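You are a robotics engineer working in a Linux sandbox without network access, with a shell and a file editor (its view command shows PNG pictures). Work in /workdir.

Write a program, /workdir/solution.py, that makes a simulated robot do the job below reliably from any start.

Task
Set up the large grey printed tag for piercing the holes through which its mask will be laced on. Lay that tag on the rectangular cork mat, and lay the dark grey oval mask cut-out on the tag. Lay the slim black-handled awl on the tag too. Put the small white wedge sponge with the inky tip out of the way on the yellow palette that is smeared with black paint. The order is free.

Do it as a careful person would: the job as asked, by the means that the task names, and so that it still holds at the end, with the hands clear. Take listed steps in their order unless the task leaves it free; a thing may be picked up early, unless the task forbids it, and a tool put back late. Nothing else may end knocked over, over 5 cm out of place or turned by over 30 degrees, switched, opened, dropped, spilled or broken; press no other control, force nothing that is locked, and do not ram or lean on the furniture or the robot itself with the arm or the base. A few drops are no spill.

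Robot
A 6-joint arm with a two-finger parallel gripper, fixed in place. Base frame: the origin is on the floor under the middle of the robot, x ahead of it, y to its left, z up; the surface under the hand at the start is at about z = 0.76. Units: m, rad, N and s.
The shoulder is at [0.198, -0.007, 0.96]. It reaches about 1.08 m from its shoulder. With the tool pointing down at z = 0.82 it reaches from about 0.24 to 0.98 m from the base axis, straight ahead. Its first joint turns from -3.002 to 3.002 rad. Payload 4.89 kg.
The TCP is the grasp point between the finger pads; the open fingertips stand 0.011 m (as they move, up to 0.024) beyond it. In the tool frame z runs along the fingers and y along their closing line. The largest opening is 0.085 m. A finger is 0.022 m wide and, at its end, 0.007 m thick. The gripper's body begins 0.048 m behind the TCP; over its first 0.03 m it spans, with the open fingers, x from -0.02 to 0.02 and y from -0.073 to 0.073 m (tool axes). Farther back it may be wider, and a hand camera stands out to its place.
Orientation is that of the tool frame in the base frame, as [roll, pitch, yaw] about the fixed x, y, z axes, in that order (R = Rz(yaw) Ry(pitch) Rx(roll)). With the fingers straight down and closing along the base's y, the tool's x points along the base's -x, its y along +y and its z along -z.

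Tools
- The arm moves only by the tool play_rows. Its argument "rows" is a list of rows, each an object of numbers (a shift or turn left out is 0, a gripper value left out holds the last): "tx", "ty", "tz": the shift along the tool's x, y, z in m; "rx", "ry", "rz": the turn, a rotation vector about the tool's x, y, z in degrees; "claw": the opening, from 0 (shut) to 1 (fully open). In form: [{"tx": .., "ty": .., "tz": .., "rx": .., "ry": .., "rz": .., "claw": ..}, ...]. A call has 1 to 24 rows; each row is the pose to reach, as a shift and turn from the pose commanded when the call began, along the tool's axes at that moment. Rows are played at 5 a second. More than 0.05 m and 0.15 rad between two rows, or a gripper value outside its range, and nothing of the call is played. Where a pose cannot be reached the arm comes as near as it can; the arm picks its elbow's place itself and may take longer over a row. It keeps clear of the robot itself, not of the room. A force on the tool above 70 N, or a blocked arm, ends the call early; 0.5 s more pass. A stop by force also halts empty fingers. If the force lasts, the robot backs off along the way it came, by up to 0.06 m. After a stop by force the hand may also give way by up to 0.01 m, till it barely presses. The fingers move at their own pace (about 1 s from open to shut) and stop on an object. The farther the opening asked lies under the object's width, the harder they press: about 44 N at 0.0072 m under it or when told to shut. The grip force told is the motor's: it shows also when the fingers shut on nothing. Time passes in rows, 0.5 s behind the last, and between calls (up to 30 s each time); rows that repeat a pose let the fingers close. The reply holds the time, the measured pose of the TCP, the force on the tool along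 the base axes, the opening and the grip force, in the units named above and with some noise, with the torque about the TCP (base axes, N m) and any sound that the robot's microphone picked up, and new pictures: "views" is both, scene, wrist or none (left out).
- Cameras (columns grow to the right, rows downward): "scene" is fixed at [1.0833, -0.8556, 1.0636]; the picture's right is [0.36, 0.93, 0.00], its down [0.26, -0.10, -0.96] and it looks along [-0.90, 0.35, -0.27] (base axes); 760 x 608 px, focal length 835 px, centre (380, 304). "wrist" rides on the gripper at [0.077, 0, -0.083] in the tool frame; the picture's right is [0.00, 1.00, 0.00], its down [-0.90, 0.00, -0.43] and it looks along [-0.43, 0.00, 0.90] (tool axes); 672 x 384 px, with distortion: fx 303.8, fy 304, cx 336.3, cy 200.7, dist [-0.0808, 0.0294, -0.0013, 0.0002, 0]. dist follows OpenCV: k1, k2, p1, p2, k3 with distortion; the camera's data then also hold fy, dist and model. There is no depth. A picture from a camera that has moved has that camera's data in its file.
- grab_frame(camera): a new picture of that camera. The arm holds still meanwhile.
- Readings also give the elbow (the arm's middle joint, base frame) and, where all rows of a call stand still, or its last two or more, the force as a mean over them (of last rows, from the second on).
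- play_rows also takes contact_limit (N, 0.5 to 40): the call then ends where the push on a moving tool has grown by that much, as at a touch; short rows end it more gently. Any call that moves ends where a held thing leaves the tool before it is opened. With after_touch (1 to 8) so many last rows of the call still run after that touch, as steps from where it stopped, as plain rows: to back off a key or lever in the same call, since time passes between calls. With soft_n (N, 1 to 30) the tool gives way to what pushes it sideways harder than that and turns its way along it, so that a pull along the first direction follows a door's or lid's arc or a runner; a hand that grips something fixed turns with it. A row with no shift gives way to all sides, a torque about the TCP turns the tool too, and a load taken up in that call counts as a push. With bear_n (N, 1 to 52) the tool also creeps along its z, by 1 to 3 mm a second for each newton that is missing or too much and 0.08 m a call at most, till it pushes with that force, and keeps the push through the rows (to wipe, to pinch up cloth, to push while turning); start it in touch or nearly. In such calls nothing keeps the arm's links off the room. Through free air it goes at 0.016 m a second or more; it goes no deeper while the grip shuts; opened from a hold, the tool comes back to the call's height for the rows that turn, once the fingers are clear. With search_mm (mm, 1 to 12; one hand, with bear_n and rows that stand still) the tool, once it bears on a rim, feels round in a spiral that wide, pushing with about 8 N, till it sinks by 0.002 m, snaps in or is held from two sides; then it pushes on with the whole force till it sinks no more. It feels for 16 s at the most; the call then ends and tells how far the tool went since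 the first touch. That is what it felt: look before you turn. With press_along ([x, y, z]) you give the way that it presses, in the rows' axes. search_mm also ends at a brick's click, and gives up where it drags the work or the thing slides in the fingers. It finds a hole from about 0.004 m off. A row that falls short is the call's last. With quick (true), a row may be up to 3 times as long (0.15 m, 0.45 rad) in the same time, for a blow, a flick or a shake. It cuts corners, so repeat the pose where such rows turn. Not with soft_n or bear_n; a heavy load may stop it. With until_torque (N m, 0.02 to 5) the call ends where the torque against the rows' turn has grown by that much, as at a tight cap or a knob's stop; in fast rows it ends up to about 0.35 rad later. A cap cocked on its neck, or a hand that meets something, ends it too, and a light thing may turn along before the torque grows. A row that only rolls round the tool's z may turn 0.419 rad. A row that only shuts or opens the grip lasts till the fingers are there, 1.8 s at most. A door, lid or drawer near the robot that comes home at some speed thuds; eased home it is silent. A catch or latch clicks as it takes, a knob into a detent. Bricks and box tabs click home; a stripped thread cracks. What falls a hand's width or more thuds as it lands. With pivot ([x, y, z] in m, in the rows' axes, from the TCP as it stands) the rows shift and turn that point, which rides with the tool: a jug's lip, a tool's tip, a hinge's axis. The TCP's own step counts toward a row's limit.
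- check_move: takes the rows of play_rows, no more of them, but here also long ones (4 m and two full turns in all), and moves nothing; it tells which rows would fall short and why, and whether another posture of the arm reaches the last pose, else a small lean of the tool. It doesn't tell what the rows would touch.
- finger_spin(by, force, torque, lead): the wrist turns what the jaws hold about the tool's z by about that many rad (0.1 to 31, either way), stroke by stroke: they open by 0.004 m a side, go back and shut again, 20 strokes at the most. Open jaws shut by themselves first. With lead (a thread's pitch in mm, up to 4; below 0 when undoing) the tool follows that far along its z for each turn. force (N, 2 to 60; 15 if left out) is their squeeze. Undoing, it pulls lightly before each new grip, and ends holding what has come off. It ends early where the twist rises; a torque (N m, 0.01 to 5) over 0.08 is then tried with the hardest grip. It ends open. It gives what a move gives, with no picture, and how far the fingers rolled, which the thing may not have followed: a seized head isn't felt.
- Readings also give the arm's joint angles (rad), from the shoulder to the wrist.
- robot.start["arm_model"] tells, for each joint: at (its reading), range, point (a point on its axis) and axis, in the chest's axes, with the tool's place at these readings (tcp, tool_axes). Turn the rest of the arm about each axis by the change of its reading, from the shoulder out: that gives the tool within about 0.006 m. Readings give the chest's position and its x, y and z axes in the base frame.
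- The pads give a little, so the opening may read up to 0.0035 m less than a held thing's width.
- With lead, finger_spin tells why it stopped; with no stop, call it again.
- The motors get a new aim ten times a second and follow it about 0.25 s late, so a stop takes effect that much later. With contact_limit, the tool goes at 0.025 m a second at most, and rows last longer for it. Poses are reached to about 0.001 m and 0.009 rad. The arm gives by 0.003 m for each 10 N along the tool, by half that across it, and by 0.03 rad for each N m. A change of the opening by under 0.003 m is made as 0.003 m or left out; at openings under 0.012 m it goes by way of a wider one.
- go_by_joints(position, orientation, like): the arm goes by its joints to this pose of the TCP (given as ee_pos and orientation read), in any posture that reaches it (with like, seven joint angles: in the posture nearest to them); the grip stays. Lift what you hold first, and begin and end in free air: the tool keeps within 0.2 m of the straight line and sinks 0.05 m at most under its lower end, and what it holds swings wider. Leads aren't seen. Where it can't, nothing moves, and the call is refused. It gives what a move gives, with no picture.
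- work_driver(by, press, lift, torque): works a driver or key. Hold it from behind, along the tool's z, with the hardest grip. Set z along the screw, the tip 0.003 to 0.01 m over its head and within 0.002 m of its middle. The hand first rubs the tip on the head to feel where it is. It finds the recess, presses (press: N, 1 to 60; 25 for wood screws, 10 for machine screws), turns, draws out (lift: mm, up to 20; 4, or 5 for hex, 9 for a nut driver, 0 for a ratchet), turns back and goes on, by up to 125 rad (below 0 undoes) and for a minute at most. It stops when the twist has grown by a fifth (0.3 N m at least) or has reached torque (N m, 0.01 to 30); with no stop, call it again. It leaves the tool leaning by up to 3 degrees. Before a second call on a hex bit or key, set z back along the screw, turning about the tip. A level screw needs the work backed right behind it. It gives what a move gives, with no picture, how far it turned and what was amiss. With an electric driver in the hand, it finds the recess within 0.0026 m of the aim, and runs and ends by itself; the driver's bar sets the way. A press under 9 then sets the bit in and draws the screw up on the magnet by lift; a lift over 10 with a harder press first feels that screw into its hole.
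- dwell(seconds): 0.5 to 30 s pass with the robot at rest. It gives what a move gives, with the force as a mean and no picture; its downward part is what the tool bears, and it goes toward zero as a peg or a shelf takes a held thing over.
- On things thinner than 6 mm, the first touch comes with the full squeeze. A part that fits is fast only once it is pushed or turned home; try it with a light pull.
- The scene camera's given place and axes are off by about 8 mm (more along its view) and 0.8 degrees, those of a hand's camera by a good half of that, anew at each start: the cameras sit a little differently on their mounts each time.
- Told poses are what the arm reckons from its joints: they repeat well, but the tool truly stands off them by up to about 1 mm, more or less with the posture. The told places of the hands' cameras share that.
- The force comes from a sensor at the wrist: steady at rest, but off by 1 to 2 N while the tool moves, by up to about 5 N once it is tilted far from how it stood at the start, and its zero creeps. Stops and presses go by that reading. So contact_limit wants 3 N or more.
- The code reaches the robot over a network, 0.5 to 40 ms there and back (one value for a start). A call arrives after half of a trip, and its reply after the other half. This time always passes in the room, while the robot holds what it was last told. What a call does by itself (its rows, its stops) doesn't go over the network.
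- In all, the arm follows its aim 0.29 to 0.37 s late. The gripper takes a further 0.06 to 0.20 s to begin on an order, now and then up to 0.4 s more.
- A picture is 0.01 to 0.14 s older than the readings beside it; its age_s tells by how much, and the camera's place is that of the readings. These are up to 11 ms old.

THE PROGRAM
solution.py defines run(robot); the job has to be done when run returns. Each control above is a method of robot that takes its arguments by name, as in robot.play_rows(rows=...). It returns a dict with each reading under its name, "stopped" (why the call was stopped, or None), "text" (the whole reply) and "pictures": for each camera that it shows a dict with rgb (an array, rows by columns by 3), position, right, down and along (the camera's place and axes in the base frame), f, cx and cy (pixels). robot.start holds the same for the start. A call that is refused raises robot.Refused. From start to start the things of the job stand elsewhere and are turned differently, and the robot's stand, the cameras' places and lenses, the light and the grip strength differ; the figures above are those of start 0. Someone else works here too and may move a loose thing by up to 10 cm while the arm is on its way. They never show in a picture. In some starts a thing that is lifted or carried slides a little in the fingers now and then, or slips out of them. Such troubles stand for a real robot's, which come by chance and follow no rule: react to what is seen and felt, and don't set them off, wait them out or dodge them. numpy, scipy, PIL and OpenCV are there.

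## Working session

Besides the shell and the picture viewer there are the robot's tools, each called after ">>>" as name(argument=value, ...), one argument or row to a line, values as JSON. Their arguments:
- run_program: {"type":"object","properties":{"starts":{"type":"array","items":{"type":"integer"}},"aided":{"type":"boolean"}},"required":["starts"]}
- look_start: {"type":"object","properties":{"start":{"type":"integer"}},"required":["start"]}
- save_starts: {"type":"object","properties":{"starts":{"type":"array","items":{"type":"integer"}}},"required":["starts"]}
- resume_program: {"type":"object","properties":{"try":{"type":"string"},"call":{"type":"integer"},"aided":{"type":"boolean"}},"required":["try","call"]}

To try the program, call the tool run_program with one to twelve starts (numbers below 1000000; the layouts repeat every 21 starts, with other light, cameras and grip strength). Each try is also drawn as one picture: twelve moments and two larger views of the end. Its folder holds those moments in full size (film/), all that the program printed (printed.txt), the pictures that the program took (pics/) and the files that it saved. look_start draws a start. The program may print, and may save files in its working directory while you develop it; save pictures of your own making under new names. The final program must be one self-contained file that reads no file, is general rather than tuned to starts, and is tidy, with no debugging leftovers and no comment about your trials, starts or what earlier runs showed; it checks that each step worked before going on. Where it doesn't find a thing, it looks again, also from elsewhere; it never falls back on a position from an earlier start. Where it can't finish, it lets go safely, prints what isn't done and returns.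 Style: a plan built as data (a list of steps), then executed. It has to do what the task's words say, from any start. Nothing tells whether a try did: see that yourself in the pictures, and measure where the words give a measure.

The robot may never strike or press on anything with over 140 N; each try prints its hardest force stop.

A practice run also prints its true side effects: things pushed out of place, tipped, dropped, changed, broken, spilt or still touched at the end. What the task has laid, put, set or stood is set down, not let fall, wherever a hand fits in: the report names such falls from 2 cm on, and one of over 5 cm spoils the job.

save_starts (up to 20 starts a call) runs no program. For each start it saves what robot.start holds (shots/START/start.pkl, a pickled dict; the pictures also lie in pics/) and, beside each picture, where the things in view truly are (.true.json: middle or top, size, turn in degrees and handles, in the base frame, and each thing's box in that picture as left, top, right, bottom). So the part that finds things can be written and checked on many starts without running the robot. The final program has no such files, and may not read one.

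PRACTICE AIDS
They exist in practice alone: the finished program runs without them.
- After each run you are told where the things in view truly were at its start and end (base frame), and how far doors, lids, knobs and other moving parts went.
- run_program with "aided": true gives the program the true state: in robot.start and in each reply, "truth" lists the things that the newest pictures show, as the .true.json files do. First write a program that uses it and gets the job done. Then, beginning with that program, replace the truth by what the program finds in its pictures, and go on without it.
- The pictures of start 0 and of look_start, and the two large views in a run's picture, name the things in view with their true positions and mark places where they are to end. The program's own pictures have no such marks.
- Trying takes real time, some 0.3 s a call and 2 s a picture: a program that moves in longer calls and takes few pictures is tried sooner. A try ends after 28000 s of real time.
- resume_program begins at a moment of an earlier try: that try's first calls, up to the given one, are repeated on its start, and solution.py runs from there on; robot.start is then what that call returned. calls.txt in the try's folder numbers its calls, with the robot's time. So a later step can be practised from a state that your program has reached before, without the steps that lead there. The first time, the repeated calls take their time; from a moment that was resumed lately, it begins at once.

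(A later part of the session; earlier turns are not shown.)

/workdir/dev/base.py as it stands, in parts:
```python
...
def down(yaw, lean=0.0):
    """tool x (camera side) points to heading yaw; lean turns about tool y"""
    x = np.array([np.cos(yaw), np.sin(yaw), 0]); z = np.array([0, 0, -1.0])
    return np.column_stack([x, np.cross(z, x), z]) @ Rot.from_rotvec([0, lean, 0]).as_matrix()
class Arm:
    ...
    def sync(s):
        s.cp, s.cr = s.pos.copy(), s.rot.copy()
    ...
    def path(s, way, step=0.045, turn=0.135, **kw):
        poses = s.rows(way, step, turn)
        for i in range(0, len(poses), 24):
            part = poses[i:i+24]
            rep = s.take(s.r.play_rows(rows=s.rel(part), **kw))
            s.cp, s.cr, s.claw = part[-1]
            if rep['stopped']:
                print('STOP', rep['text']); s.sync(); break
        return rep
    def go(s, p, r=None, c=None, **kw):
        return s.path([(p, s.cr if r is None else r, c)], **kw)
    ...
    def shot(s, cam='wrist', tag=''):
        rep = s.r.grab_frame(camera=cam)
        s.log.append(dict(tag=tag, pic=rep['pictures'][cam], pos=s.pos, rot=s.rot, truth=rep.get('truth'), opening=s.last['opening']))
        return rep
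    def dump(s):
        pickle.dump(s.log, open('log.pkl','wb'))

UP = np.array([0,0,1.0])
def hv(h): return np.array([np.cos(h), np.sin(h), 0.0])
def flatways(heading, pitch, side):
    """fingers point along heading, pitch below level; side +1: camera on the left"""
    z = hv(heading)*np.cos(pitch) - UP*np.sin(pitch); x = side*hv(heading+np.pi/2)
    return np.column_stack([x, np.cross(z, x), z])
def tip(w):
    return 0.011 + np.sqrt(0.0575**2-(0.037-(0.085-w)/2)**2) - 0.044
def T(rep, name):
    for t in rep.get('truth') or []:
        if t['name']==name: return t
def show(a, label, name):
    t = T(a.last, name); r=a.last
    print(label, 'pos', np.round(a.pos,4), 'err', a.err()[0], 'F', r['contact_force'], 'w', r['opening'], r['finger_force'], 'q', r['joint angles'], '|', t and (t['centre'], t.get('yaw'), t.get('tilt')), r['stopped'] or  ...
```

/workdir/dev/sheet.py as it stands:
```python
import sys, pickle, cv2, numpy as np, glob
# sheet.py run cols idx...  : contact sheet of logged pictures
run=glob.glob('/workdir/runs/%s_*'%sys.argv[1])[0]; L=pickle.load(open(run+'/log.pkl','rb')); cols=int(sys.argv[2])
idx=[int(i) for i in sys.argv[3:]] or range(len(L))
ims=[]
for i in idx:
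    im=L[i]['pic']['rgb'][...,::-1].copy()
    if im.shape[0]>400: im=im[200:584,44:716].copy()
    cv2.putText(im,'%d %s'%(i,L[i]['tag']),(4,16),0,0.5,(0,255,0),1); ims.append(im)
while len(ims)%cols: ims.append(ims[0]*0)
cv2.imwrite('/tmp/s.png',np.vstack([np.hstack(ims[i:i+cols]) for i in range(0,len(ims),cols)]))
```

View /tmp/s.png

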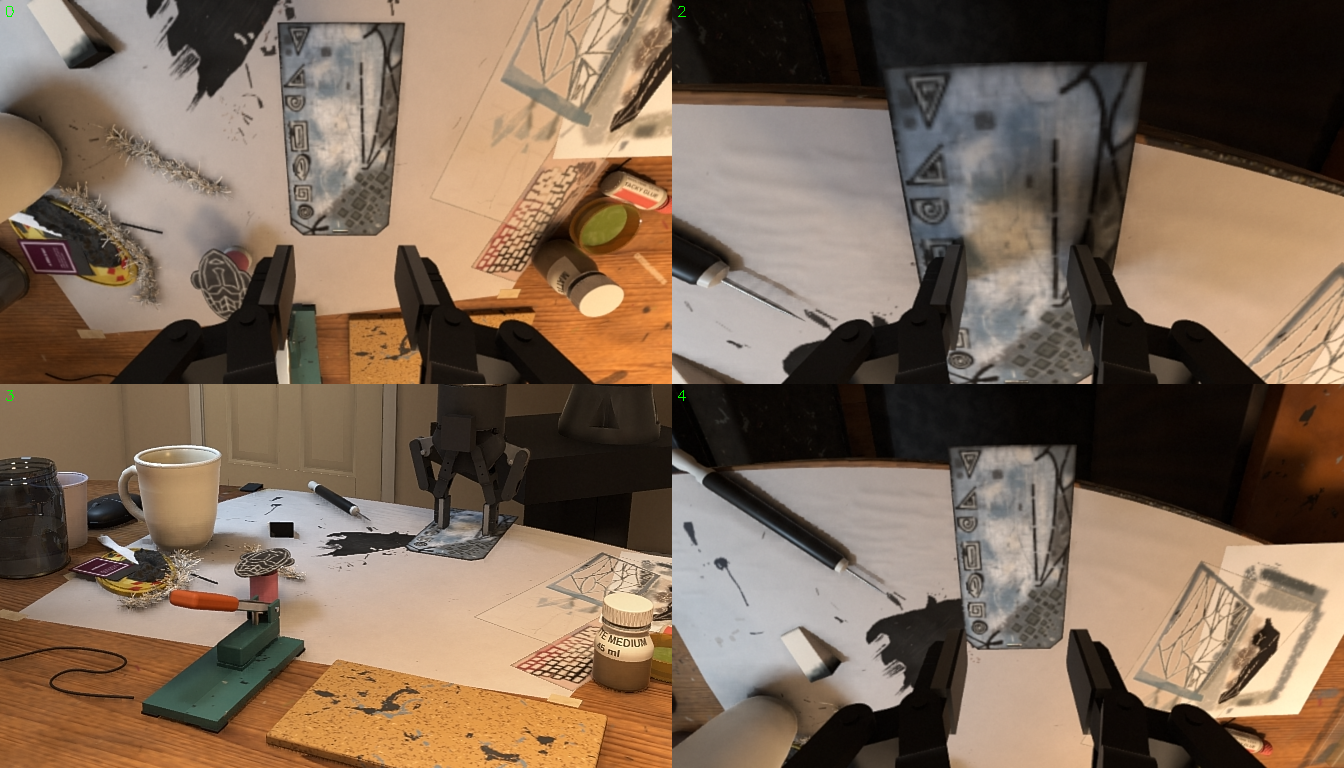

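```bash
cd /workdir; cat >> dev/base.py <<'E'

def pad_pose(E, h, th, side, w, d):
    """TCP pose that has the point E on the lower pad, d behind its tip"""
    R = flatways(h, th, side); z = R[:,2]; n = hv(h)*np.sin(th)+UP*np.cos(th)
    return E + z*(d-tip(w)) + n*w/2, R, w/0.085
def drag(a, g, R, w, shift, N, R2=None, f=8):
    a.go(g+UP*0.08, R, w/0.085)
    a.go(g+UP*(tip(w)+0.006))
    a.go(g+UP*(tip(w)-0.01), step=0.002, contact_limit=4)
    a.path([(a.cp,a.cr,None)]*4, bear_n=f); show(a,'press',N)
    a.go(a.cp+shift, R2, step=0.012, turn=0.06, bear_n=f); show(a,'drag',N); a.sync()
    a.go(a.cp+UP*0.02, step=0.01); a.sync(); a.go(a.cp+UP*0.08)
def scoop(a, E, h, th, side, L, N, w=0.028, d=0.015):
    p,R,c = pad_pose(E, h, th, side, w, d); f = hv(h)
    a.go(p-f*0.025+UP*0.08, R, c); a.sync()
    a.go(p-f*0.025, step=0.02); show(a,'beside',N)
    a.go(p, step=0.005); show(a,'under',N); a.shot('scene','under'); a.shot('wrist','under')
    F = E+f*L; way=[]
    end = th-w/2/L
    for al in np.linspace(0,end,9)[1:]:
        way.append(pad_pose(F-f*L*np.cos(al)+UP*L*np.sin(al), h, th, side, w, d))
    a.path(way, step=0.005); show(a,'raised',N); a.shot('scene','raised')
    a.path([(a.cp,a.cr,0)]*3); show(a,'shut',N); a.shot('scene','shut'); a.shot('wrist','shut')
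    a.go(a.cp+UP*0.03, step=0.01); show(a,'lifted',N)
def lay(a, F, h, th, side, L, N, d=0.015, w=0.03, steep=np.radians(62)):
    f = hv(h); arc = lambda al: F-f*L*np.cos(al)+UP*L*np.sin(al)
    p,R,c = pad_pose(arc(th), h, th, side, 0.0, d)
    a.go(p+UP*0.04, R, step=0.03); a.sync(); a.go(p+UP*0.008, step=0.015); show(a,'over',N)
    a.go(p-UP*0.01, step=0.002, contact_limit=3); show(a,'touch',N); print('dz',a.pos-p); a.shot('scene','touch')
    a.path([(a.cp,a.cr,w/0.085)]*3); show(a,'open',N)
    al0 = th-w/2/L; al1 = np.arcsin((d*np.sin(th)+0.007*np.cos(th)+0.002)/L)
    a.path([pad_pose(arc(al), h, th, side, w, d) for al in np.linspace(al0,al1,8)], step=0.005); show(a,'low',N); a.shot('scene','low')
    E = arc(al1); P = E+flatways(h,th,side)[:,2]*d
    a.path([pad_pose(P, h, t, side, w, 0) for t in np.linspace(th,steep,6)], turn=0.06); show(a,'steep',N); a.shot('scene','steep')
    a.go(a.cp-f*0.025, step=0.004); show(a,'out',N)
    a.go(a.cp+UP*0.08); show(a,'up',N); a.shot('scene','up')
E
cat dev/base.py > solution.py; cat >> solution.py <<'E'
def run(robot):
    a = Arm(robot); N='printed tag'
    t = T(robot.start, N); c = np.array(t['centre']); c[2]=0.761
    mat = np.array(T(robot.start,'cork piercing mat')['top'])
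    u = hv(np.radians(t['yaw']-90))
    a.go([a.pos[0],a.pos[1],1.0])
    R = down(np.arctan2(u[1],u[0]))
    a.go(c+UP*0.2,R)
    drag(a, c-u*0.02, R, 0.045, u*0.2, N); a.shot()
    t = T(a.last, N); c = np.array(t['centre']); c[2]=0.7605; u = hv(np.radians(t['yaw']-90))
    h = np.radians(t['yaw']); th=np.radians(35)
    E = c+u*(0.0855-0.022)-hv(h)*0.044
    a.go(E+UP*0.15-hv(h)*0.03, flatways(h,th,-1))
    scoop(a, E, h, th, -1, 0.088, N)
    h2=np.radians(-45); f=hv(h2); right=hv(h2-np.pi/2)
    F = mat+f*0.044+right*(0.0855-0.022)
    th=np.radians(42)
    p,R,_ = pad_pose(F-f*0.088*np.cos(th)+UP*0.088*np.sin(th), h2, th, -1, 0, 0.015)
    a.path([(np.r_[0.42,-0.5,0.95], flatways((h+h2)/2,th,-1), None),(np.r_[p[:2],0.95],R,None)], step=0.03); show(a,'carried',N)
    lay(a, F, h2, th, -1, 0.088, N)
    a.dump()
E
```

```text
(no output)
```

>>> run_program(
  starts=[0],
  aided=true,
)

```text
start 0: the program ran to its end; ended at 50 s after 35 calls; force stops 0; side effects: none; picture: runs/005_start0/film.png
truly, at the start (base frame, m): printed tag middle [0.42, -0.517, 0.761], turned -137.0 degrees; cork piercing mat top [0.665, -0.615, 0.768], turned -135.0 degrees; mask cut-out middle [0.424, -0.665, 0.804], turned -135.0 degrees; awl middle [0.159, -0.488, 0.767], turned 4.0 degrees; wedge sponge middle [0.23, -0.588, 0.767]; paint palette middle [0.3, -0.761, 0.765], turned -135.0 degrees; ink roller middle [0.041, -0.647, 0.77], turned -135.0 degrees; coffee mug middle [0.222, -0.712, 0.81], turned -127.0 degrees; short eyelash yarn middle [0.327, -0.628, 0.761]; rubber roller middle [0.073, -0.679, 0.777], turned to -0.0 degrees (shut 0.0, open 360.0); cord offcut middle [0.339, -0.701, 0.761]; thread spool middle [0.424, -0.665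, 0.782], turned -135.0 degrees; leaf stencil middle [0.52, -0.366, 0.761], its own corners [[0.53, -0.233, 0.761], [0.413, -0.285, 0.761], [0.509, -0.499, 0.76], [0.626, -0.447, 0.761]], 100% lying open; computer mouse middle [0.106, -0.76, 0.773], turned -135.0 degrees; long eyelash yarn middle [0.338, -0.733, 0.761]; plastic spatula middle [0.238, -0.765, 0.764], turned -135.0 degrees
truly, at the end (base frame, m): printed tag middle [0.287, -0.407, 0.761], turned -125.0 degrees; cork piercing mat top [0.665, -0.615, 0.768], turned -135.0 degrees; mask cut-out middle [0.424, -0.665, 0.804], turned -135.0 degrees; awl middle [0.159, -0.488, 0.767], turned 4.0 degrees; wedge sponge middle [0.23, -0.588, 0.767]; paint palette middle [0.3, -0.761, 0.765], turned -135.0 degrees; punch lever middle [0.549, -0.733, 0.826], turned to -0.0 degrees (shut 0.0, open 24.0); punch pin middle [0.514, -0.698, 0.787], slid to -0.0 (shut 0.0, open 0.006); cork piercing mat middle [0.665, -0.615, 0.764], turned -135.0 degrees; lever punch middle [0.543, -0.727, 0.782], turned -135.0 degrees; lid middle [0.648, -0.454, 0.818], turned 15.0 degrees; thread spool middle [0.424, -0.665, 0.782], turned -135.0 degrees; medium jar middle [0.648, -0.454, 0.79], turned 15.0 degrees; brick stencil middle [0.598, -0.444, 0.76], its own corners [[0.597, -0.37, 0.76], [0.546, -0.391, 0.76], [0.598, -0.519, 0.76], [0.649, -0.498, 0.76]], 100% lying open; shallow paint pot middle [0.645, -0.405, 0.768], turned -135.0 degrees; short eyelash yarn middle [0.327, -0.628, 0.761]
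truly, parts that move: rubber roller turns from 0 (shut) to 360 (open) degrees: -0 at the start, -0 to -0 on the way, -0 at the end; punch pin slides from 0 (shut) to 6 (open) mm: -0 at the start, -0 to -0 on the way, -0 at the end; punch lever turns from 0 (shut) to 24 (open) degrees: -0 at the start, -0 to -0 on the way, -0 at the end
 err [ 0.7 -1.3 -0.3] F [2.3, -1.6, 7.1] w 0.0455 0.7 q [-1.318, 0.325, 0.0, 2.29, 2.62, 1.571, -0.499] | ([0.299, -0.388, 0.761], -134.0, 0) 
beside pos [ 0.2999 -0.2935  0.7763] err [ 0.2  0.3 -0.8] F [0.5, 0.1, 0.1] w 0.0284 0.1 q [-0.716, 0.595, 0.0, 2.428, 2.946, 2.529, 0.096] | ([0.298, -0.387, 0.761], -134.0, 0) 
under pos [ 0.2834 -0.307   0.7781] err [1.  4.8 1. ] F [1.5, 17.6, 6.9] w 0.0287 1.8 q [-0.775, 0.607, 0.0, 2.454, 3.065, 2.522, -0.012] | ([0.298, -0.387, 0.761], -134.0, 0) 
raised pos [ 0.2764 -0.3176  0.8147] err [ 0.2  0.5 -0.8] F [1.1, -0.1, 0.4] w 0.0284 0.0 q [-0.806, 0.494, 0.0, 2.47, 3.023, 2.525, -0.075] | ([0.292, -0.399, 0.776], -131.0, 20) 
shut pos [ 0.2764 -0.3176  0.8148] err [ 0.2  0.5 -0.7] F [1.2, -0.2, 0.6] w 0.0 32.2 q [-0.806, 0.494, 0.0, 2.47, 3.023, 2.527, -0.075] | ([0.287, -0.407, 0.761], -125.0, 0) 
lifted pos [ 0.2764 -0.3177  0.8444] err [ 0.2  0.4 -1.1] F [0.8, 0.1, 0.2] w 0.0 31.9 q [-0.806, 0.386, 0.0, 2.468, 2.913, 2.525, -0.075] | ([0.287, -0.407, 0.761], -125.0, 0) 
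carried pos [ 0.6005 -0.6387  0.9483] err [ 0.4  1.2 -1.7] F [-0.3, 2.8, -2.4] w 0.0 32.0 q [-1.096, 0.695, 0.0, 1.564, 3.072, 1.34, -1.78] | ([0.287, -0.407, 0.761], -125.0, 0) 
over pos [ 0.6002 -0.6397  0.8408] err [ 0.1  0.2 -0.3] F [0.0, 2.5, -2.0] w 0.0 32.1 q [-1.098, 0.874, 0.0, 1.578, 3.267, 1.339, -1.78] | ([0.287, -0.407, 0.761], -125.0, 0) 
touch pos [ 0.6001 -0.6397  0.8228] err [-0.   0.2 -0.3] F [-0.3, 2.2, -2.6] w 0.0 31.2 q [-1.098, 0.908, 0.0, 1.573, 3.295, 1.339, -1.78] | ([0.287, -0.407, 0.761], -125.0, 0) 
dz [-1.53925109e-05  2.17953722e-04 -1.02638192e-02]
open pos [ 0.6001 -0.6397  0.8228] err [-0.   0.2 -0.3] F [-0.6, 2.4, -2.4] w 0.03 0.2 q [-1.098, 0.908, 0.0, 1.573, 3.295, 1.339, -1.78] | ([0.287, -0.407, 0.761], -125.0, 0) 
low pos [ 0.5924 -0.6319  0.8024] err [-0.3  0.6  0.2] F [-0.2, 2.3, -2.1] w 0.03 0.0 q [-1.103, 0.93, 0.0, 1.604, 3.342, 1.333, -1.791] | ([0.287, -0.407, 0.761], -125.0, 0) 
steep pos [ 0.5989 -0.6381  0.8028] err [-0.7  1.3 -0.4] F [0.0, 1.5, -1.3] w 0.03 0.1 q [-1.072, 0.878, 0.0, 1.415, 2.761, 1.435, -1.829] | ([0.287, -0.407, 0.761], -125.0, 0) 
out pos [ 0.5818 -0.6212  0.8034] err [-0.1  0.5  0.2] F [-0.1, 1.5, -1.6] w 0.03 0.0 q [-1.08, 0.834, 0.0, 1.506, 2.806, 1.429, -1.838] | ([0.287, -0.407, 0.761], -125.0, 0) 
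up pos [ 0.5816 -0.6213  0.8835] err [-0.3  0.4  0.3] F [-0.3, 1.2, -1.5] w 0.03 0.1 q [-1.08, 0.714, 0.0, 1.48, 2.66, 1.429, -1.838] | ([0.287, -0.407, 0.761], -125.0, 0)
```

```bash
cd /workdir; python3 dev/sheet.py 005 2 0 2 1 3
```

```text
(no output)
```

View /tmp/s.png

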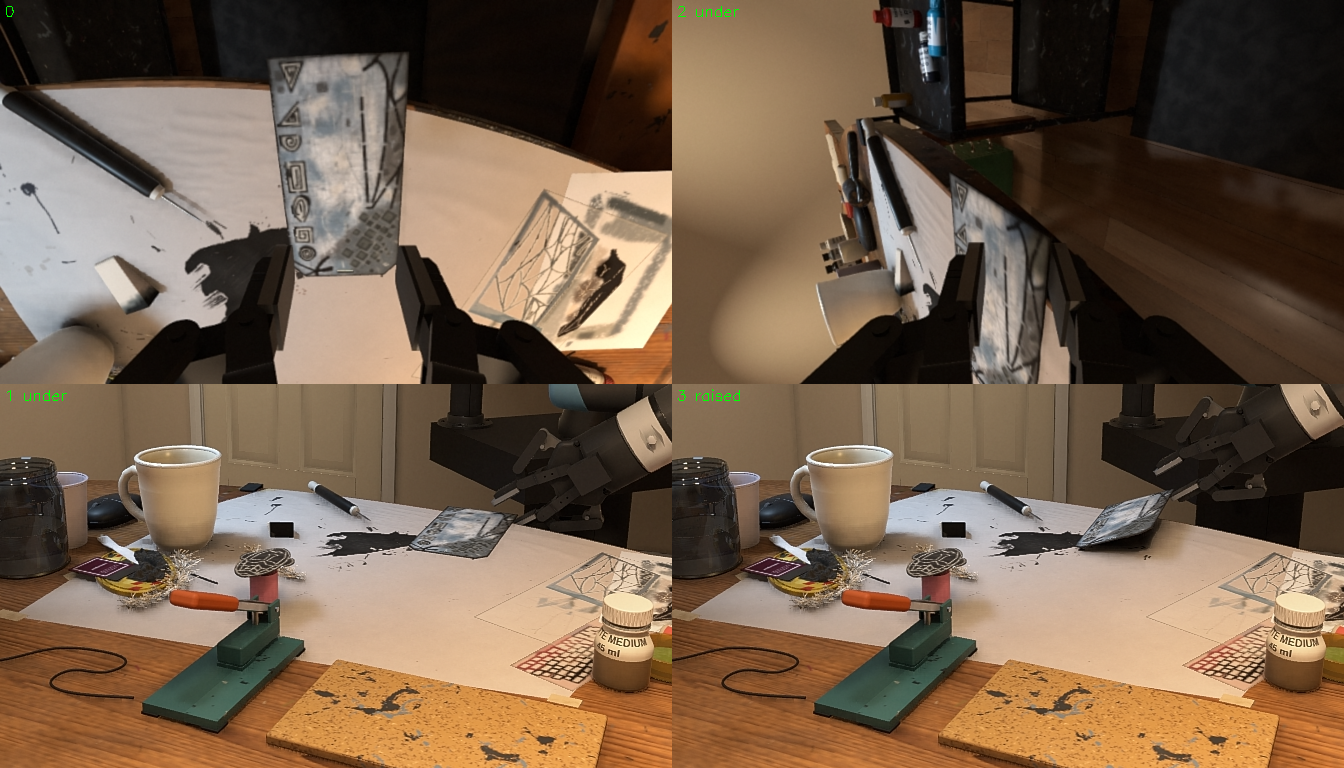

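```bash
cd /workdir; cat dev/base.py > solution.py; cat >> solution.py <<'E'
def run(robot):
    a = Arm(robot); N='printed tag'
    t = T(robot.start, N); c = np.array(t['centre']); c[2]=0.761
    u = hv(np.radians(t['yaw']-90))
    a.go([a.pos[0],a.pos[1],1.0])
    R = down(np.arctan2(u[1],u[0])); w=0.045
    a.go(c+UP*0.2,R, w/0.085); a.shot()
    a.go(c+UP*(tip(w)+0.006)); a.sync()
    a.go(c+UP*(tip(w)-0.01), step=0.002, contact_limit=4)
    p0=a.pos.copy()
    for depth,step in ((0.001,0.01),(0.002,0.01),(0.004,0.01),(0.004,0.004),(0.002,0.004),(0.002,0.025),(0.007,0.01)):
        a.go(np.r_[a.cp[:2],p0[2]-depth])
        for s in (1,-1):
            c0=np.array(T(a.last,N)['centre']); q0=a.pos.copy()
            a.go(a.cp+u*0.09*s, step=step)
            c1=np.array(T(a.last,N)['centre'])
            print(depth,step,s,'slip',np.round(((a.pos-q0)-(c1-c0))[:2]*1000,1),a.last['contact_force'],T(a.last,N)['yaw'],a.last['opening'])
    a.go(a.cp+UP*0.05)
E
```

```text
(no output)
```

>>> run_program(
  starts=[0,4],
  aided=true,
)

```text
start 0: the program ran to its end; ended at 60 s after 27 calls; force stops 0; side effects: none; picture: runs/006_start0/film.png
truly, at the start (base frame, m): printed tag middle [0.42, -0.517, 0.761], turned -137.0 degrees; cork piercing mat top [0.665, -0.615, 0.768], turned -135.0 degrees; mask cut-out middle [0.424, -0.665, 0.804], turned -135.0 degrees; awl middle [0.159, -0.488, 0.767], turned 4.0 degrees; wedge sponge middle [0.23, -0.588, 0.767]; paint palette middle [0.3, -0.761, 0.765], turned -135.0 degrees; ink roller middle [0.041, -0.647, 0.77], turned -135.0 degrees; coffee mug middle [0.222, -0.712, 0.81], turned -127.0 degrees; short eyelash yarn middle [0.327, -0.628, 0.761]; rubber roller middle [0.073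, -0.679, 0.777], turned to -0.0 degrees (shut 0.0, open 360.0); cord offcut middle [0.339, -0.701, 0.761]; thread spool middle [0.424, -0.665, 0.782], turned -135.0 degrees; leaf stencil middle [0.52, -0.366, 0.761], its own corners [[0.53, -0.233, 0.761], [0.413, -0.285, 0.761], [0.509, -0.499, 0.76], [0.626, -0.447, 0.761]], 100% lying open; computer mouse middle [0.106, -0.76, 0.773], turned -135.0 degrees; long eyelash yarn middle [0.338, -0.733, 0.761]; plastic spatula middle [0.238, -0.765, 0.764], turned -135.0 degrees
truly, at the end (base frame, m): printed tag middle [0.373, -0.481, 0.761], turned -136.0 degrees; cork piercing mat top [0.665, -0.615, 0.768], turned -135.0 degrees; mask cut-out middle [0.424, -0.665, 0.804], turned -135.0 degrees; awl middle [0.159, -0.488, 0.767], turned 4.0 degrees; wedge sponge middle [0.23, -0.588, 0.767]; paint palette middle [0.3, -0.761, 0.765], turned -135.0 degrees; short eyelash yarn middle [0.327, -0.628, 0.761]; leaf stencil middle [0.52, -0.366, 0.761], its own corners [[0.53, -0.233, 0.761], [0.413, -0.285, 0.761], [0.509, -0.499, 0.76], [0.626, -0.447, 0.761]], 100% lying open; thread spool middle [0.424, -0.665, 0.782], turned -135.0 degrees; brick stencil middle [0.598, -0.444, 0.76], its own corners [[0.597, -0.37, 0.76], [0.546, -0.391, 0.76], [0.598, -0.519, 0.76], [0.649, -0.498, 0.76]], 100% lying open; cord offcut middle [0.339, -0.701, 0.761]; punch pin middle [0.514, -0.698, 0.787], slid to -0.0 (shut 0.0, open 0.006); painted sheet middle [0.537, -0.284, 0.76], its own corners [[0.517, -0.165, 0.76], [0.418, -0.264, 0.76], [0.558, -0.404, 0.761], [0.657, -0.305, 0.76]], 100% lying open; elastic offcut middle [0.607, -0.367, 0.761]; lid middle [0.648, -0.454, 0.818], turned 15.0 degrees; long eyelash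 yarn middle [0.338, -0.733, 0.761]
truly, parts that move: rubber roller turns from 0 (shut) to 360 (open) degrees: -0 at the start, -0 to -0 on the way, -0 at the end; punch pin slides from 0 (shut) to 6 (open) mm: -0 at the start, -0 to -0 on the way, -0 at the end; punch lever turns from 0 (shut) to 24 (open) degrees: -0 at the start, -0 to -0 on the way, -0 at the end
STOP time_s: 7.1
ee_pos: [0.4201, -0.5168, 0.783]
orientation: [-3.142, 0.0, 2.321]
contact_force: [-0.1, 0.2, 1.0]
moment: [-0.03, -0.05, 0.01]
opening: 0.0449
finger_force: 0.0
joint angles: [-1.176, 0.611, 0.0, 1.766, 2.377, 1.571, -0.356]
elbow: [0.1599, -0.223, 1.3081]
joints allow a turn about the tool's z of: [3.316, -2.618]
chest position: [0.0001, -0.0001, 0.96]
chest axes: [[1.0, 0.0, 0.0], [0.0, 1.0, 0.0], [0.0, 0.0, 1.0]]
stopped in row 6: the force on the tool changed by as much as was asked; the commanded pose now lies on the row's line, as far along as the tool got
0.001 0.01 1 slip [-19.5  22.5] [0.9, -0.5, 2.4] -137.0 0.0449
0.001 0.01 -1 slip [ 29.3 -31.4] [-0.8, 0.6, 2.3] -137.0 0.0449
0.002 0.01 1 slip [-12.8  14.1] [1.2, -1.4, 4.9] -137.0 0.0449
0.002 0.01 -1 slip [ 12.7 -12. ] [-1.9, 2.1, 5.8] -137.0 0.0449
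0.004 0.01 1 slip [-6.1  7. ] [2.6, -3.3, 10.2] -136.0 0.0449
0.004 0.01 -1 slip [ 6.  -5.3] [-3.6, 3.2, 10.3] -137.0 0.0449
0.004 0.004 1 slip [-4.7  5.5] [2.3, -3.5, 10.1] -137.0 0.0452
0.004 0.004 -1 slip [ 2.7 -1.2] [-3.0, 3.8, 11.1] -137.0 0.0452
0.002 0.004 1 slip [-4.3  6.1] [1.1, -1.6, 5.6] -137.0 0.0449
0.002 0.004 -1 slip [ 3.7 -4. ] [-1.5, 2.6, 6.4] -137.0 0.0449
0.002 0.025 1 slip [-14.4  15.2] [1.7, -1.2, 6.8] -136.0 0.0449
0.002 0.025 -1 slip [ 23.3 -23.7] [-2.5, 3.2, 9.9] -137.0 0.0449
0.007 0.01 1 slip [-3.1  4.6] [3.8, -4.0, 16.8] -136.0 0.0436
STOP time_s: 58.2
ee_pos: [0.3868, -0.4819, 0.7823]
orientation: [3.138, 0.002, 2.321]
contact_force: [1.2, -1.9, 4.1]
moment: [0.05, -0.07, -0.01]
opening: 0.0432
finger_force: 0.0
joint angles: [-1.21, 0.532, 0.0, 1.916, 2.449, 1.567, -0.389]
elbow: [0.1432, -0.1991, 1.326]
joints allow a turn about the tool's z of: [3.316, -2.618]
chest position: [0.0003, -0.0003, 0.96]
chest axes: [[1.0, 0.0, -0.0001], [0.0, 1.0, 0.0001], [0.0001, -0.0001, 1.0]]
stopped in row 6: the held thing left the tool; the commanded pose is now the measured one
0.007 0.01 -1 slip [-0.1  1.1] [1.2, -1.9, 4.1] -136.0 0.0432

start 4: the program ran to its end; ended at 58 s after 27 calls; force stops 2, the hardest at 70 N; side effects: none; picture: runs/006_start4/film.png
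truly, at the start (base frame, m): printed tag middle [0.42, -0.517, 0.761], turned -137.0 degrees; cork piercing mat top [0.665, -0.615, 0.768], turned -135.0 degrees; mask cut-out middle [0.424, -0.665, 0.804], turned -135.0 degrees; awl middle [0.151, -0.5, 0.767], turned -118.0 degrees; wedge sponge middle [0.23, -0.588, 0.767]; paint palette middle [0.3, -0.761, 0.765], turned -135.0 degrees; painted sheet middle [0.537, -0.284, 0.76], its own corners [[0.517, -0.165, 0.76], [0.418, -0.264, 0.76], [0.558, -0.404, 0.761], [0.657, -0.305, 0.76]], 100% lying open; leaf stencil middle [0.52, -0.366, 0.761], its own corners [[0.53, -0.233, 0.761], [0.413, -0.285, 0.761], [0.509, -0.499, 0.76], [0.626, -0.447, 0.761]], 100% lying open; small glue bottle middle [0.639, -0.368, 0.768], turned -66.0 degrees; shallow paint pot middle [0.645, -0.405, 0.768], turned -135.0 degrees; lid middle [0.648, -0.454, 0.818], turned 15.0 degrees; brick stencil middle [0.598, -0.444, 0.76], its own corners [[0.597, -0.37, 0.76], [0.546, -0.391, 0.76], [0.598, -0.519, 0.76], [0.649, -0.498, 0.76]], 100% lying open; gel plate middle [0.735, -0.212, 0.766], turned -135.0 degrees; medium jar middle [0.648, -0.454, 0.79], turned 15.0 degrees; rubber stamp middle [0.778, -0.071, 0.799], turned -45.0 degrees; glue stick middle [0.849, -0.141, 0.803], turned -135.0 degrees
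truly, at the end (base frame, m): printed tag middle [0.348, -0.446, 0.761], turned -136.0 degrees; cork piercing mat top [0.665, -0.615, 0.768], turned -135.0 degrees; mask cut-out middle [0.424, -0.665, 0.804], turned -135.0 degrees; awl middle [0.151, -0.5, 0.767], turned -118.0 degrees; wedge sponge middle [0.23, -0.588, 0.767]; paint palette middle [0.3, -0.761, 0.765], turned -135.0 degrees; thread spool middle [0.424, -0.665, 0.782], turned -135.0 degrees; punch pin middle [0.514, -0.698, 0.787], slid to -0.0 (shut 0.0, open 0.006); short eyelash yarn middle [0.327, -0.628, 0.761]; lever punch middle [0.543, -0.727, 0.782], turned -135.0 degrees; brick stencil middle [0.598, -0.444, 0.76], its own corners [[0.597, -0.37, 0.76], [0.546, -0.391, 0.76], [0.598, -0.519, 0.76], [0.649, -0.498, 0.76]], 100% lying open; cord offcut middle [0.339, -0.701, 0.761]; punch lever middle [0.549, -0.733, 0.826], turned to -0.0 degrees (shut 0.0, open 24.0); leaf stencil middle [0.52, -0.366, 0.761], its own corners [[0.53, -0.233, 0.761], [0.413, -0.285, 0.761], [0.509, -0.499, 0.76], [0.626, -0.447, 0.761]], 100% lying open; lid middle [0.648, -0.454, 0.818], turned 15.0 degrees; medium jar middle [0.648, -0.454, 0.79], turned 15.0 degrees
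truly, parts that move: punch pin slides from 0 (shut) to 6 (open) mm: -0 at the start, -0 to -0 on the way, -0 at the end; punch lever turns from 0 (shut) to 24 (open) degrees: -0 at the start, -0 to -0 on the way, -0 at the end
, 5.3] -137.0 0.0451
0.004 0.01 1 slip [-6.2  8. ] [2.9, -2.4, 10.1] -137.0 0.0451
0.004 0.01 -1 slip [ 5.6 -5.4] [-3.6, 3.8, 10.6] -137.0 0.0454
STOP time_s: 31.5
ee_pos: [0.3596, -0.4528, 0.7834]
orientation: [-3.14, 0.0, 2.323]
contact_force: [-1.3, 3.2, 7.6]
moment: [0.05, 0.06, 0.04]
opening: 0.0448
finger_force: 0.2
joint angles: [-1.236, 0.468, 0.0, 2.032, 2.499, 1.573, -0.417]
elbow: [0.1299, -0.1788, 1.3391]
joints allow a turn about the tool's z of: [3.491, -2.618]
chest position: [-0.0002, 0.0002, 0.96]
chest axes: [[1.0, 0.0, 0.0001], [0.0, 1.0, -0.0001], [-0.0001, 0.0001, 1.0]]
stops so far: 1, the hardest at 70 N
stopped in row 23: the force on the tool passed its limit at 70 N (the readings are from after the stop); the commanded pose is now the measured one
0.004 0.004 1 slip [-4.8  6.1] [-1.3, 3.2, 7.6] -137.0 0.0448
0.004 0.004 -1 slip [ 59.7 -63.6] [-0.2, -0.1, -0.2] -137.0 0.0448
0.002 0.004 1 slip [-9.2  9.2] [2.0, -0.4, 6.1] -137.0 0.0451
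0.002 0.004 -1 slip [ 10.7 -10.4] [-1.4, 2.6, 5.9] -136.0 0.0448
0.002 0.025 1 slip [-22.  25.] [0.9, 0.0, 10.7] -136.0 0.0451
STOP time_s: 52.2
ee_pos: [0.4031, -0.4999, 0.7834]
orientation: [-3.14, -0.004, 2.323]
contact_force: [-0.5, 1.1, 3.5]
moment: [0.01, 0.0, 0.01]
opening: 0.0448
finger_force: 0.6
joint angles: [-1.19, 0.572, 0.0, 1.836, 2.405, 1.574, -0.372]
elbow: [0.152, -0.2111, 1.3168]
joints allow a turn about the tool's z of: [3.316, -2.618]
chest position: [-0.0001, 0.0001, 0.96]
chest axes: [[1.0, 0.0, 0.0], [0.0, 1.0, -0.0001], [0.0, 0.0001, 1.0]]
stops so far: 2, the hardest at 70 N
stopped in row 4: the force on the tool passed its limit at 70 N (the readings are from after the stop); the commanded pose is now the measured one
0.002 0.025 -1 slip [ 16.4 -17.3] [-0.5, 1.1, 3.5] -136.0 0.0448
STOP time_s: 54.4
ee_pos: [0.395, -0.4917, 0.7842]
orientation: [-3.14, 0.005, 2.323]
contact_force: [-1.3, 1.9, 6.0]
moment: [0.12, 0.1, 0.02]
opening: 0.039
finger_force: 0.2
joint angles: [-1.201, 0.552, 0.0, 1.878, 2.433, 1.571, -0.38]
elbow: [0.1472, -0.2051, 1.3221]
joints allow a turn about the tool's z of: [3.316, -2.618]
chest position: [-0.0002, 0.0002, 0.96]
chest axes: [[1.0, 0.0, 0.0001], [0.0, 1.0, -0.0001], [-0.0001, 0.0001, 1.0]]
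stops so far: 2, the hardest at 70 N
stopped in row 2: the held thing left the tool; the commanded pose is now the measured one
0.007 0.01 1 slip [-0.   0.3] [-1.3, 1.9, 6.0] -136.0 0.039
0.007 0.01 -1 slip [ 51.1 -54.4] [-0.1, 0.1, -0.5] -136.0 0.0448
```

```bash
cd /workdir; sed -i "s/print('STOP', rep\['text'\]); s.sync()/print('STOP', rep['stopped'][:70]); s.sync()/" dev/base.py; cat dev/base.py > solution.py; cat >> solution.py <<'E'
def run(robot):
    a = Arm(robot); N='printed tag'
    t = T(robot.start, N); c = np.array(t['centre']); c[2]=0.76
    u = hv(np.radians(t['yaw']-90))
    a.go([a.pos[0],a.pos[1],1.0])
    R = down(np.arctan2(u[1],u[0])); w=0.035
    a.go(c+UP*0.2,R, w/0.085); a.shot()
    for depth,step,s in ((0.0005,0.005,1),(0.0005,0.005,-1),(0.001,0.005,1),(0.001,0.005,-1),(0.0,0.005,1),(-0.0003,0.005,-1),(0.002,0.005,1),(0.002,0.005,-1)):
        c=np.array(T(a.last,N)['centre']); c[2]=0.76; g=c-s*u*(0.0855+0.011+0.004)
        a.go(g+UP*(tip(w)+0.03))
        a.go(g+UP*(tip(w)+0.005)); a.sync()
        a.go(g+UP*(tip(w)-0.01), step=0.002, contact_limit=4)
        p0=a.pos.copy(); F0=a.last['contact_force']
        a.go(np.r_[a.cp[:2],p0[2]-depth])
        c0=np.array(T(a.last,N)['centre']); q0=a.pos.copy()
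        a.go(a.cp+u*0.11*s, step=step, contact_limit=15)
        c1=np.array(T(a.last,N)['centre'])
        print(depth,s,p0[2],F0,'slip',np.round(((a.pos-q0)-(c1-c0))[:2]*1000,1),a.last['contact_force'],T(a.last,N)['yaw'],a.last['opening'],a.pos[2])
        a.go(a.cp-u*s*0.002+UP*0.004); a.go(a.cp+UP*0.03)
    a.go(a.cp+UP*0.05)
E
```

```text
(no output)
```

>>> run_program(
  starts=[4],
  aided=true,
)

```text
start 4: the program ran to its end; ended at 99 s after 60 calls; force stops 0; side effects: none; picture: runs/007_start4/film.png
truly, at the start (base frame, m): printed tag middle [0.42, -0.517, 0.761], turned -137.0 degrees; cork piercing mat top [0.665, -0.615, 0.768], turned -135.0 degrees; mask cut-out middle [0.424, -0.665, 0.804], turned -135.0 degrees; awl middle [0.151, -0.5, 0.767], turned -118.0 degrees; wedge sponge middle [0.23, -0.588, 0.767]; paint palette middle [0.3, -0.761, 0.765], turned -135.0 degrees; painted sheet middle [0.537, -0.284, 0.76], its own corners [[0.517, -0.165, 0.76], [0.418, -0.264, 0.76], [0.558, -0.404, 0.761], [0.657, -0.305, 0.76]], 100% lying open; leaf stencil middle [0.52, -0.366, 0.761], its own corners [[0.53, -0.233, 0.761], [0.413, -0.285, 0.761], [0.509, -0.499, 0.76], [0.626, -0.447, 0.761]], 100% lying open; small glue bottle middle [0.639, -0.368, 0.768], turned -66.0 degrees; shallow paint pot middle [0.645, -0.405, 0.768], turned -135.0 degrees; lid middle [0.648, -0.454, 0.818], turned 15.0 degrees; brick stencil middle [0.598, -0.444, 0.76], its own corners [[0.597, -0.37, 0.76], [0.546, -0.391, 0.76], [0.598, -0.519, 0.76], [0.649, -0.498, 0.76]], 100% lying open; gel plate middle [0.735, -0.212, 0.766], turned -135.0 degrees; medium jar middle [0.648, -0.454, 0.79], turned 15.0 degrees; rubber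 stamp middle [0.778, -0.071, 0.799], turned -45.0 degrees; glue stick middle [0.849, -0.141, 0.803], turned -135.0 degrees
truly, at the end (base frame, m): printed tag middle [0.376, -0.468, 0.761], turned -137.0 degrees; cork piercing mat top [0.665, -0.615, 0.768], turned -135.0 degrees; mask cut-out middle [0.424, -0.665, 0.804], turned -135.0 degrees; awl middle [0.151, -0.5, 0.767], turned -118.0 degrees; wedge sponge middle [0.23, -0.588, 0.767]; paint palette middle [0.3, -0.761, 0.765], turned -135.0 degrees; leaf stencil middle [0.52, -0.366, 0.761], its own corners [[0.53, -0.233, 0.761], [0.413, -0.285, 0.761], [0.509, -0.499, 0.76], [0.626, -0.447, 0.761]], 100% lying open; short eyelash yarn middle [0.327, -0.628, 0.761]; painted sheet middle [0.537, -0.284, 0.76], its own corners [[0.517, -0.165, 0.76], [0.418, -0.264, 0.76], [0.558, -0.404, 0.761], [0.657, -0.305, 0.76]], 100% lying open; thread spool middle [0.424, -0.665, 0.782], turned -135.0 degrees; brick stencil middle [0.598, -0.444, 0.76], its own corners [[0.597, -0.37, 0.76], [0.546, -0.391, 0.76], [0.598, -0.519, 0.76], [0.649, -0.498, 0.76]], 100% lying open; elastic offcut middle [0.607, -0.367, 0.761]; coffee mug middle [0.222, -0.712, 0.81], turned -127.0 degrees; cord offcut middle [0.339, -0.701, 0.761]; small glue bottle middle [0.639, -0.368, 0.768], turned -66.0 degrees; lid middle [0.648, -0.454, 0.818], turned 15.0 degrees
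truly, parts that move: punch pin slides from 0 (shut) to 6 (open) mm: -0 at the start, -0 to -0 on the way, -0 at the end; punch lever turns from 0 (shut) to 24 (open) degrees: -0 at the start, -0 to -0 on the way, -0 at the end
STOP stopped in row 5: the force on the tool changed by as much as was aske
0.0005 1 0.7836 [0.3, 0.1, 0.3] slip [-2.9  3.5] [0.5, -0.3, 3.2] -137.0 0.0352 0.7835
STOP stopped in row 5: the force on the tool changed by as much as was aske
0.0005 -1 0.7834 [0.8, 0.6, 1.2] slip [ 3.4 -2.9] [-0.4, -0.2, -0.1] -137.0 0.0349 0.7835
STOP stopped in row 5: the force on the tool changed by as much as was aske
0.001 1 0.7837 [0.4, 0.2, 0.4] slip [-3.1  2.6] [0.4, -0.6, 3.0] -137.0 0.0352 0.7835
STOP stopped in row 4: the force on the tool changed by as much as was aske
0.001 -1 0.7832 [0.6, -0.2, 0.5] slip [ 2.9 -3.9] [-1.1, 0.9, 2.0] -137.0 0.0352 0.7834
STOP stopped in row 6: the force on the tool changed by as much as was aske
0.0 1 0.7835 [0.1, 0.3, 0.5] slip [-2.5  3.3] [0.8, -0.5, 2.8] -137.0 0.0352 0.7834
STOP stopped in row 4: the force on the tool changed by as much as was aske
-0.0003 -1 0.7833 [0.3, 0.1, 0.6] slip [ 1.5 -3.4] [-0.2, 0.0, -0.2] -137.0 0.0349 0.7837
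STOP stopped in row 6: the force on the tool changed by as much as was aske
0.002 1 0.7835 [0.7, -0.4, 0.1] slip [-3.1  3.6] [0.9, -0.2, 6.0] -137.0 0.0352 0.7836
STOP stopped in row 5: the force on the tool changed by as much as was aske
STOP stopped in row 10: the force on the tool changed by as much as was ask
0.002 -1 0.7834 [0.9, 0.2, 0.2] slip [ 0.1 -0.3] [1.4, -1.0, 4.1] -137.0 0.0352 0.7834
```

```bash
cd /workdir; cat runs/007_start4/printed.txt | grep -v "changed by as much" ; echo; grep -c "changed by" runs/007_start4/printed.txt
```

```text
0.0005 1 0.7836 [0.3, 0.1, 0.3] slip [-2.9  3.5] [0.5, -0.3, 3.2] -137.0 0.0352 0.7835
0.0005 -1 0.7834 [0.8, 0.6, 1.2] slip [ 3.4 -2.9] [-0.4, -0.2, -0.1] -137.0 0.0349 0.7835
0.001 1 0.7837 [0.4, 0.2, 0.4] slip [-3.1  2.6] [0.4, -0.6, 3.0] -137.0 0.0352 0.7835
0.001 -1 0.7832 [0.6, -0.2, 0.5] slip [ 2.9 -3.9] [-1.1, 0.9, 2.0] -137.0 0.0352 0.7834
0.0 1 0.7835 [0.1, 0.3, 0.5] slip [-2.5  3.3] [0.8, -0.5, 2.8] -137.0 0.0352 0.7834
-0.0003 -1 0.7833 [0.3, 0.1, 0.6] slip [ 1.5 -3.4] [-0.2, 0.0, -0.2] -137.0 0.0349 0.7837
0.002 1 0.7835 [0.7, -0.4, 0.1] slip [-3.1  3.6] [0.9, -0.2, 6.0] -137.0 0.0352 0.7836
0.002 -1 0.7834 [0.9, 0.2, 0.2] slip [ 0.1 -0.3] [1.4, -1.0, 4.1] -137.0 0.0352 0.7834

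9
```

```bash
cd /workdir; python3 - <<'E'
s=open('dev/base.py').read()
i=s.index('def drag('); j=s.index('def lay(')
s=s[:i]+'''def push(a, e, u, dist, N, w=0.035):
    R = down(np.arctan2(u[1],u[0])); g = e-u*0.015
    a.go(g+UP*0.08, R, w/0.085)
    a.go(g+UP*(tip(w)+0.005)); a.sync()
    a.go(g+UP*(tip(w)-0.01), step=0.002, contact_limit=4)
    a.go(a.cp-UP*0.0007)
    a.go(a.cp+u*(dist+0.004), step=0.01, contact_limit=20); show(a,'pushed',N)
    a.go(a.cp-u*0.002+UP*0.004); a.go(a.cp+UP*0.08)
def scoop(a, E, h, th, side, L, N, w=0.028, d=0.017):
    p,R,c = pad_pose(E, h, th, side, w, d); f = hv(h)
    a.go(p-f*0.025+UP*0.08, R, c); a.sync()
    a.go(p-f*0.025, step=0.02); show(a,'beside',N)
    a.go(p, step=0.005); show(a,'under',N); a.shot('wrist','under')
    a.path([(a.cp,a.cr,0)]*3); show(a,'shut',N); a.shot('scene','shut'); a.shot('wrist','shut')
    F = E+f*L; way=[]
    for al in np.linspace(w/2/L,th,4)[1:]:
        p,R,_=pad_pose(F-f*L*np.cos(al)+UP*L*np.sin(al), h, th, side, 0, d)
        a.go(p, step=0.005); show(a,'raised',N)
    a.go(a.cp+UP*0.03, step=0.01); show(a,'lifted',N); a.shot('scene','lifted'); a.shot('wrist','lifted')
'''+s[j:]
open('dev/base.py','w').write(s)
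E
cat dev/base.py > solution.py; cat >> solution.py <<'E'
def run(robot):
    a = Arm(robot); N='printed tag'
    t = T(robot.start, N); c = np.array(t['centre']); c[2]=0.76
    mat = np.array(T(robot.start,'cork piercing mat')['top'])
    u = hv(np.radians(t['yaw']-90))
    a.go([a.pos[0],a.pos[1],1.0])
    R = down(np.arctan2(u[1],u[0]))
    a.go(c+UP*0.2,R)
    push(a, c-u*0.0855, u, 0.203, N); a.shot()
    t = T(a.last, N); c = np.array(t['centre']); c[2]=0.7605; u = hv(np.radians(t['yaw']-90))
    h = np.radians(t['yaw']); th=np.radians(35)
    E = c+u*(0.0855-0.02)-hv(h)*0.044
    a.go(E+UP*0.15-hv(h)*0.03, flatways(h,th,-1))
    scoop(a, E, h, th, -1, 0.088, N)
    h2=np.radians(-45); f=hv(h2); right=hv(h2-np.pi/2)
    F = mat+f*0.044+right*(0.0855-0.02)
    th=np.radians(42)
    p,R,_ = pad_pose(F-f*0.088*np.cos(th)+UP*0.088*np.sin(th), h2, th, -1, 0, 0.015)
    a.path([(np.r_[0.42,-0.5,0.95], flatways((h+h2)/2,th,-1), None),(np.r_[p[:2],0.95],R,None)], step=0.03); show(a,'carried',N)
    lay(a, F, h2, th, -1, 0.088, N)
    a.dump()
E
```

```text
(no output)
```

>>> run_program(
  starts=[0],
  aided=true,
)

```text
start 0: the program ran to its end; ended at 55 s after 37 calls; force stops 0; side effects: none; picture: runs/008_start0/film.png
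truly, at the start (base frame, m): printed tag middle [0.42, -0.517, 0.761], turned -137.0 degrees; cork piercing mat top [0.665, -0.615, 0.768], turned -135.0 degrees; mask cut-out middle [0.424, -0.665, 0.804], turned -135.0 degrees; awl middle [0.159, -0.488, 0.767], turned 4.0 degrees; wedge sponge middle [0.23, -0.588, 0.767]; paint palette middle [0.3, -0.761, 0.765], turned -135.0 degrees; ink roller middle [0.041, -0.647, 0.77], turned -135.0 degrees; coffee mug middle [0.222, -0.712, 0.81], turned -127.0 degrees; short eyelash yarn middle [0.327, -0.628, 0.761]; rubber roller middle [0.073, -0.679, 0.777], turned to -0.0 degrees (shut 0.0, open 360.0); cord offcut middle [0.339, -0.701, 0.761]; thread spool middle [0.424, -0.665, 0.782], turned -135.0 degrees; leaf stencil middle [0.52, -0.366, 0.761], its own corners [[0.53, -0.233, 0.761], [0.413, -0.285, 0.761], [0.509, -0.499, 0.76], [0.626, -0.447, 0.761]], 100% lying open; computer mouse middle [0.106, -0.76, 0.773], turned -135.0 degrees; long eyelash yarn middle [0.338, -0.733, 0.761]; plastic spatula middle [0.238, -0.765, 0.764], turned -135.0 degrees
truly, at the end (base frame, m): printed tag middle [0.668, -0.62, 0.769], turned -37.0 degrees; cork piercing mat top [0.665, -0.615, 0.768], turned -135.0 degrees; mask cut-out middle [0.424, -0.665, 0.804], turned -135.0 degrees; awl middle [0.159, -0.488, 0.767], turned 4.0 degrees; wedge sponge middle [0.23, -0.588, 0.767]; paint palette middle [0.3, -0.761, 0.765], turned -135.0 degrees; punch lever middle [0.549, -0.733, 0.826], turned to -0.0 degrees (shut 0.0, open 24.0); punch pin middle [0.514, -0.698, 0.787], slid to -0.0 (shut 0.0, open 0.006); cork piercing mat middle [0.665, -0.615, 0.764], turned -135.0 degrees; lever punch middle [0.543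, -0.727, 0.782], turned -135.0 degrees; thread spool middle [0.424, -0.665, 0.782], turned -135.0 degrees; lid middle [0.648, -0.454, 0.818], turned 15.0 degrees; medium jar middle [0.648, -0.454, 0.79], turned 15.0 degrees; brick stencil middle [0.598, -0.444, 0.76], its own corners [[0.597, -0.37, 0.76], [0.546, -0.391, 0.76], [0.598, -0.519, 0.76], [0.649, -0.498, 0.76]], 100% lying open; shallow paint pot middle [0.645, -0.405, 0.768], turned -135.0 degrees; short eyelash yarn middle [0.327, -0.628, 0.761]
truly, parts that move: rubber roller turns from 0 (shut) to 360 (open) degrees: -0 at the start, -0 to -0 on the way, -0 at the end; punch pin slides from 0 (shut) to 6 (open) mm: -0 at the start, -0 to -0 on the way, -0 at the end; punch lever turns from 0 (shut) to 24 (open) degrees: -0 at the start, -0 to -0 on the way, -0 at the end
 0.0083 44.0 q [-0.761, 0.602, 0.0, 2.482, 2.997, 2.56, 0.106] | ([0.279, -0.372, 0.767], -135.0, 7) 
raised pos [ 0.2697 -0.2898  0.7932] err [-1.1 -0.9  1.7] F [-1.6, -1.4, 6.5] w 0.0053 41.1 q [-0.752, 0.539, 0.0, 2.482, 2.92, 2.559, 0.122] | ([0.283, -0.37, 0.775], -135.0, 18) 
raised pos [ 0.2663 -0.2932  0.8054] err [-0.8 -0.9  1.7] F [-0.5, -1.3, 6.1] w 0.0023 37.7 q [-0.766, 0.497, 0.0, 2.491, 2.911, 2.559, 0.096] | ([0.281, -0.371, 0.782], -134.0, 27) 
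raised pos [ 0.2622 -0.2972  0.8144] err [-0.  -0.3 -0.7] F [1.5, -0.1, 0.2] w 0.0013 36.4 q [-0.791, 0.457, 0.0, 2.501, 2.918, 2.538, 0.044] | ([0.279, -0.374, 0.787], -134.0, 34) 
lifted pos [ 0.2621 -0.2972  0.8445] err [-0.1 -0.3 -0.6] F [0.7, -0.1, 0.3] w 0.0013 36.4 q [-0.791, 0.342, 0.0, 2.498, 2.8, 2.538, 0.044] | ([0.279, -0.373, 0.817], -134.0, 35) 
carried pos [ 0.5974 -0.6416  0.9499] err [-1.3 -0.3 -0.1] F [-0.2, 2.9, -2.5] w 0.0013 36.6 q [-1.103, 0.695, 0.0, 1.566, 3.079, 1.337, -1.782] | ([0.671, -0.62, 0.918], -42.0, 42) 
over pos [ 0.5982 -0.641   0.8415] err [-0.5  0.3  0.4] F [-0.4, 2.9, -2.3] w 0.0013 36.0 q [-1.101, 0.874, 0.0, 1.58, 3.272, 1.339, -1.778] | ([0.672, -0.619, 0.81], -42.0, 42) 
STOP stopped in row 8: the force on the tool changed by as much as was aske
touch pos [ 0.5981 -0.6409  0.8319] err [0. 0. 0.] F [0.1, 2.1, -1.6] w 0.0013 36.3 q [-1.101, 0.894, 0.0, 1.578, 3.293, 1.337, -1.778] | ([0.672, -0.62, 0.8], -42.0, 41) stopped in row 8: the force on the tool changed by as much as was asked; the commanded pose now lies on the row's line, as far along as the tool got
dz [-0.00060118  0.00043217 -0.00116382]
open pos [ 0.5986 -0.6411  0.832 ] err [ 0.5 -0.2  0.1] F [-0.1, 2.6, -2.1] w 0.03 0.0 q [-1.101, 0.892, 0.0, 1.574, 3.281, 1.339, -1.778] | ([0.669, -0.618, 0.791], -42.0, 31) 
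low pos [ 0.5915 -0.6343  0.8021] err [ 0.2 -0.4 -0.1] F [-0.1, 2.6, -1.9] w 0.03 0.0 q [-1.107, 0.93, 0.0, 1.599, 3.334, 1.332, -1.792] | ([0.666, -0.617, 0.775], -39.0, 7) 
steep pos [ 0.5986 -0.6404  0.8032] err [0.4 0.4 0. ] F [-0.9, 2.0, -1.7] w 0.03 0.0 q [-1.072, 0.881, 0.0, 1.403, 2.744, 1.435, -1.831] | ([0.668, -0.62, 0.769], -37.0, 0) 
out pos [ 0.5812 -0.6232  0.8034] err [ 0.7 -0.1  0.2] F [-0.3, 1.0, -1.9] w 0.03 0.1 q [-1.082, 0.836, 0.0, 1.496, 2.793, 1.431, -1.84] | ([0.668, -0.62, 0.769], -37.0, 0) 
up pos [ 0.581  -0.6238  0.8828] err [ 0.5 -0.7 -0.4] F [-0.2, 1.9, -1.7] w 0.03 0.0 q [-1.082, 0.717, 0.0, 1.47, 2.644, 1.431, -1.84] | ([0.668, -0.62, 0.769], -37.0, 0)
```

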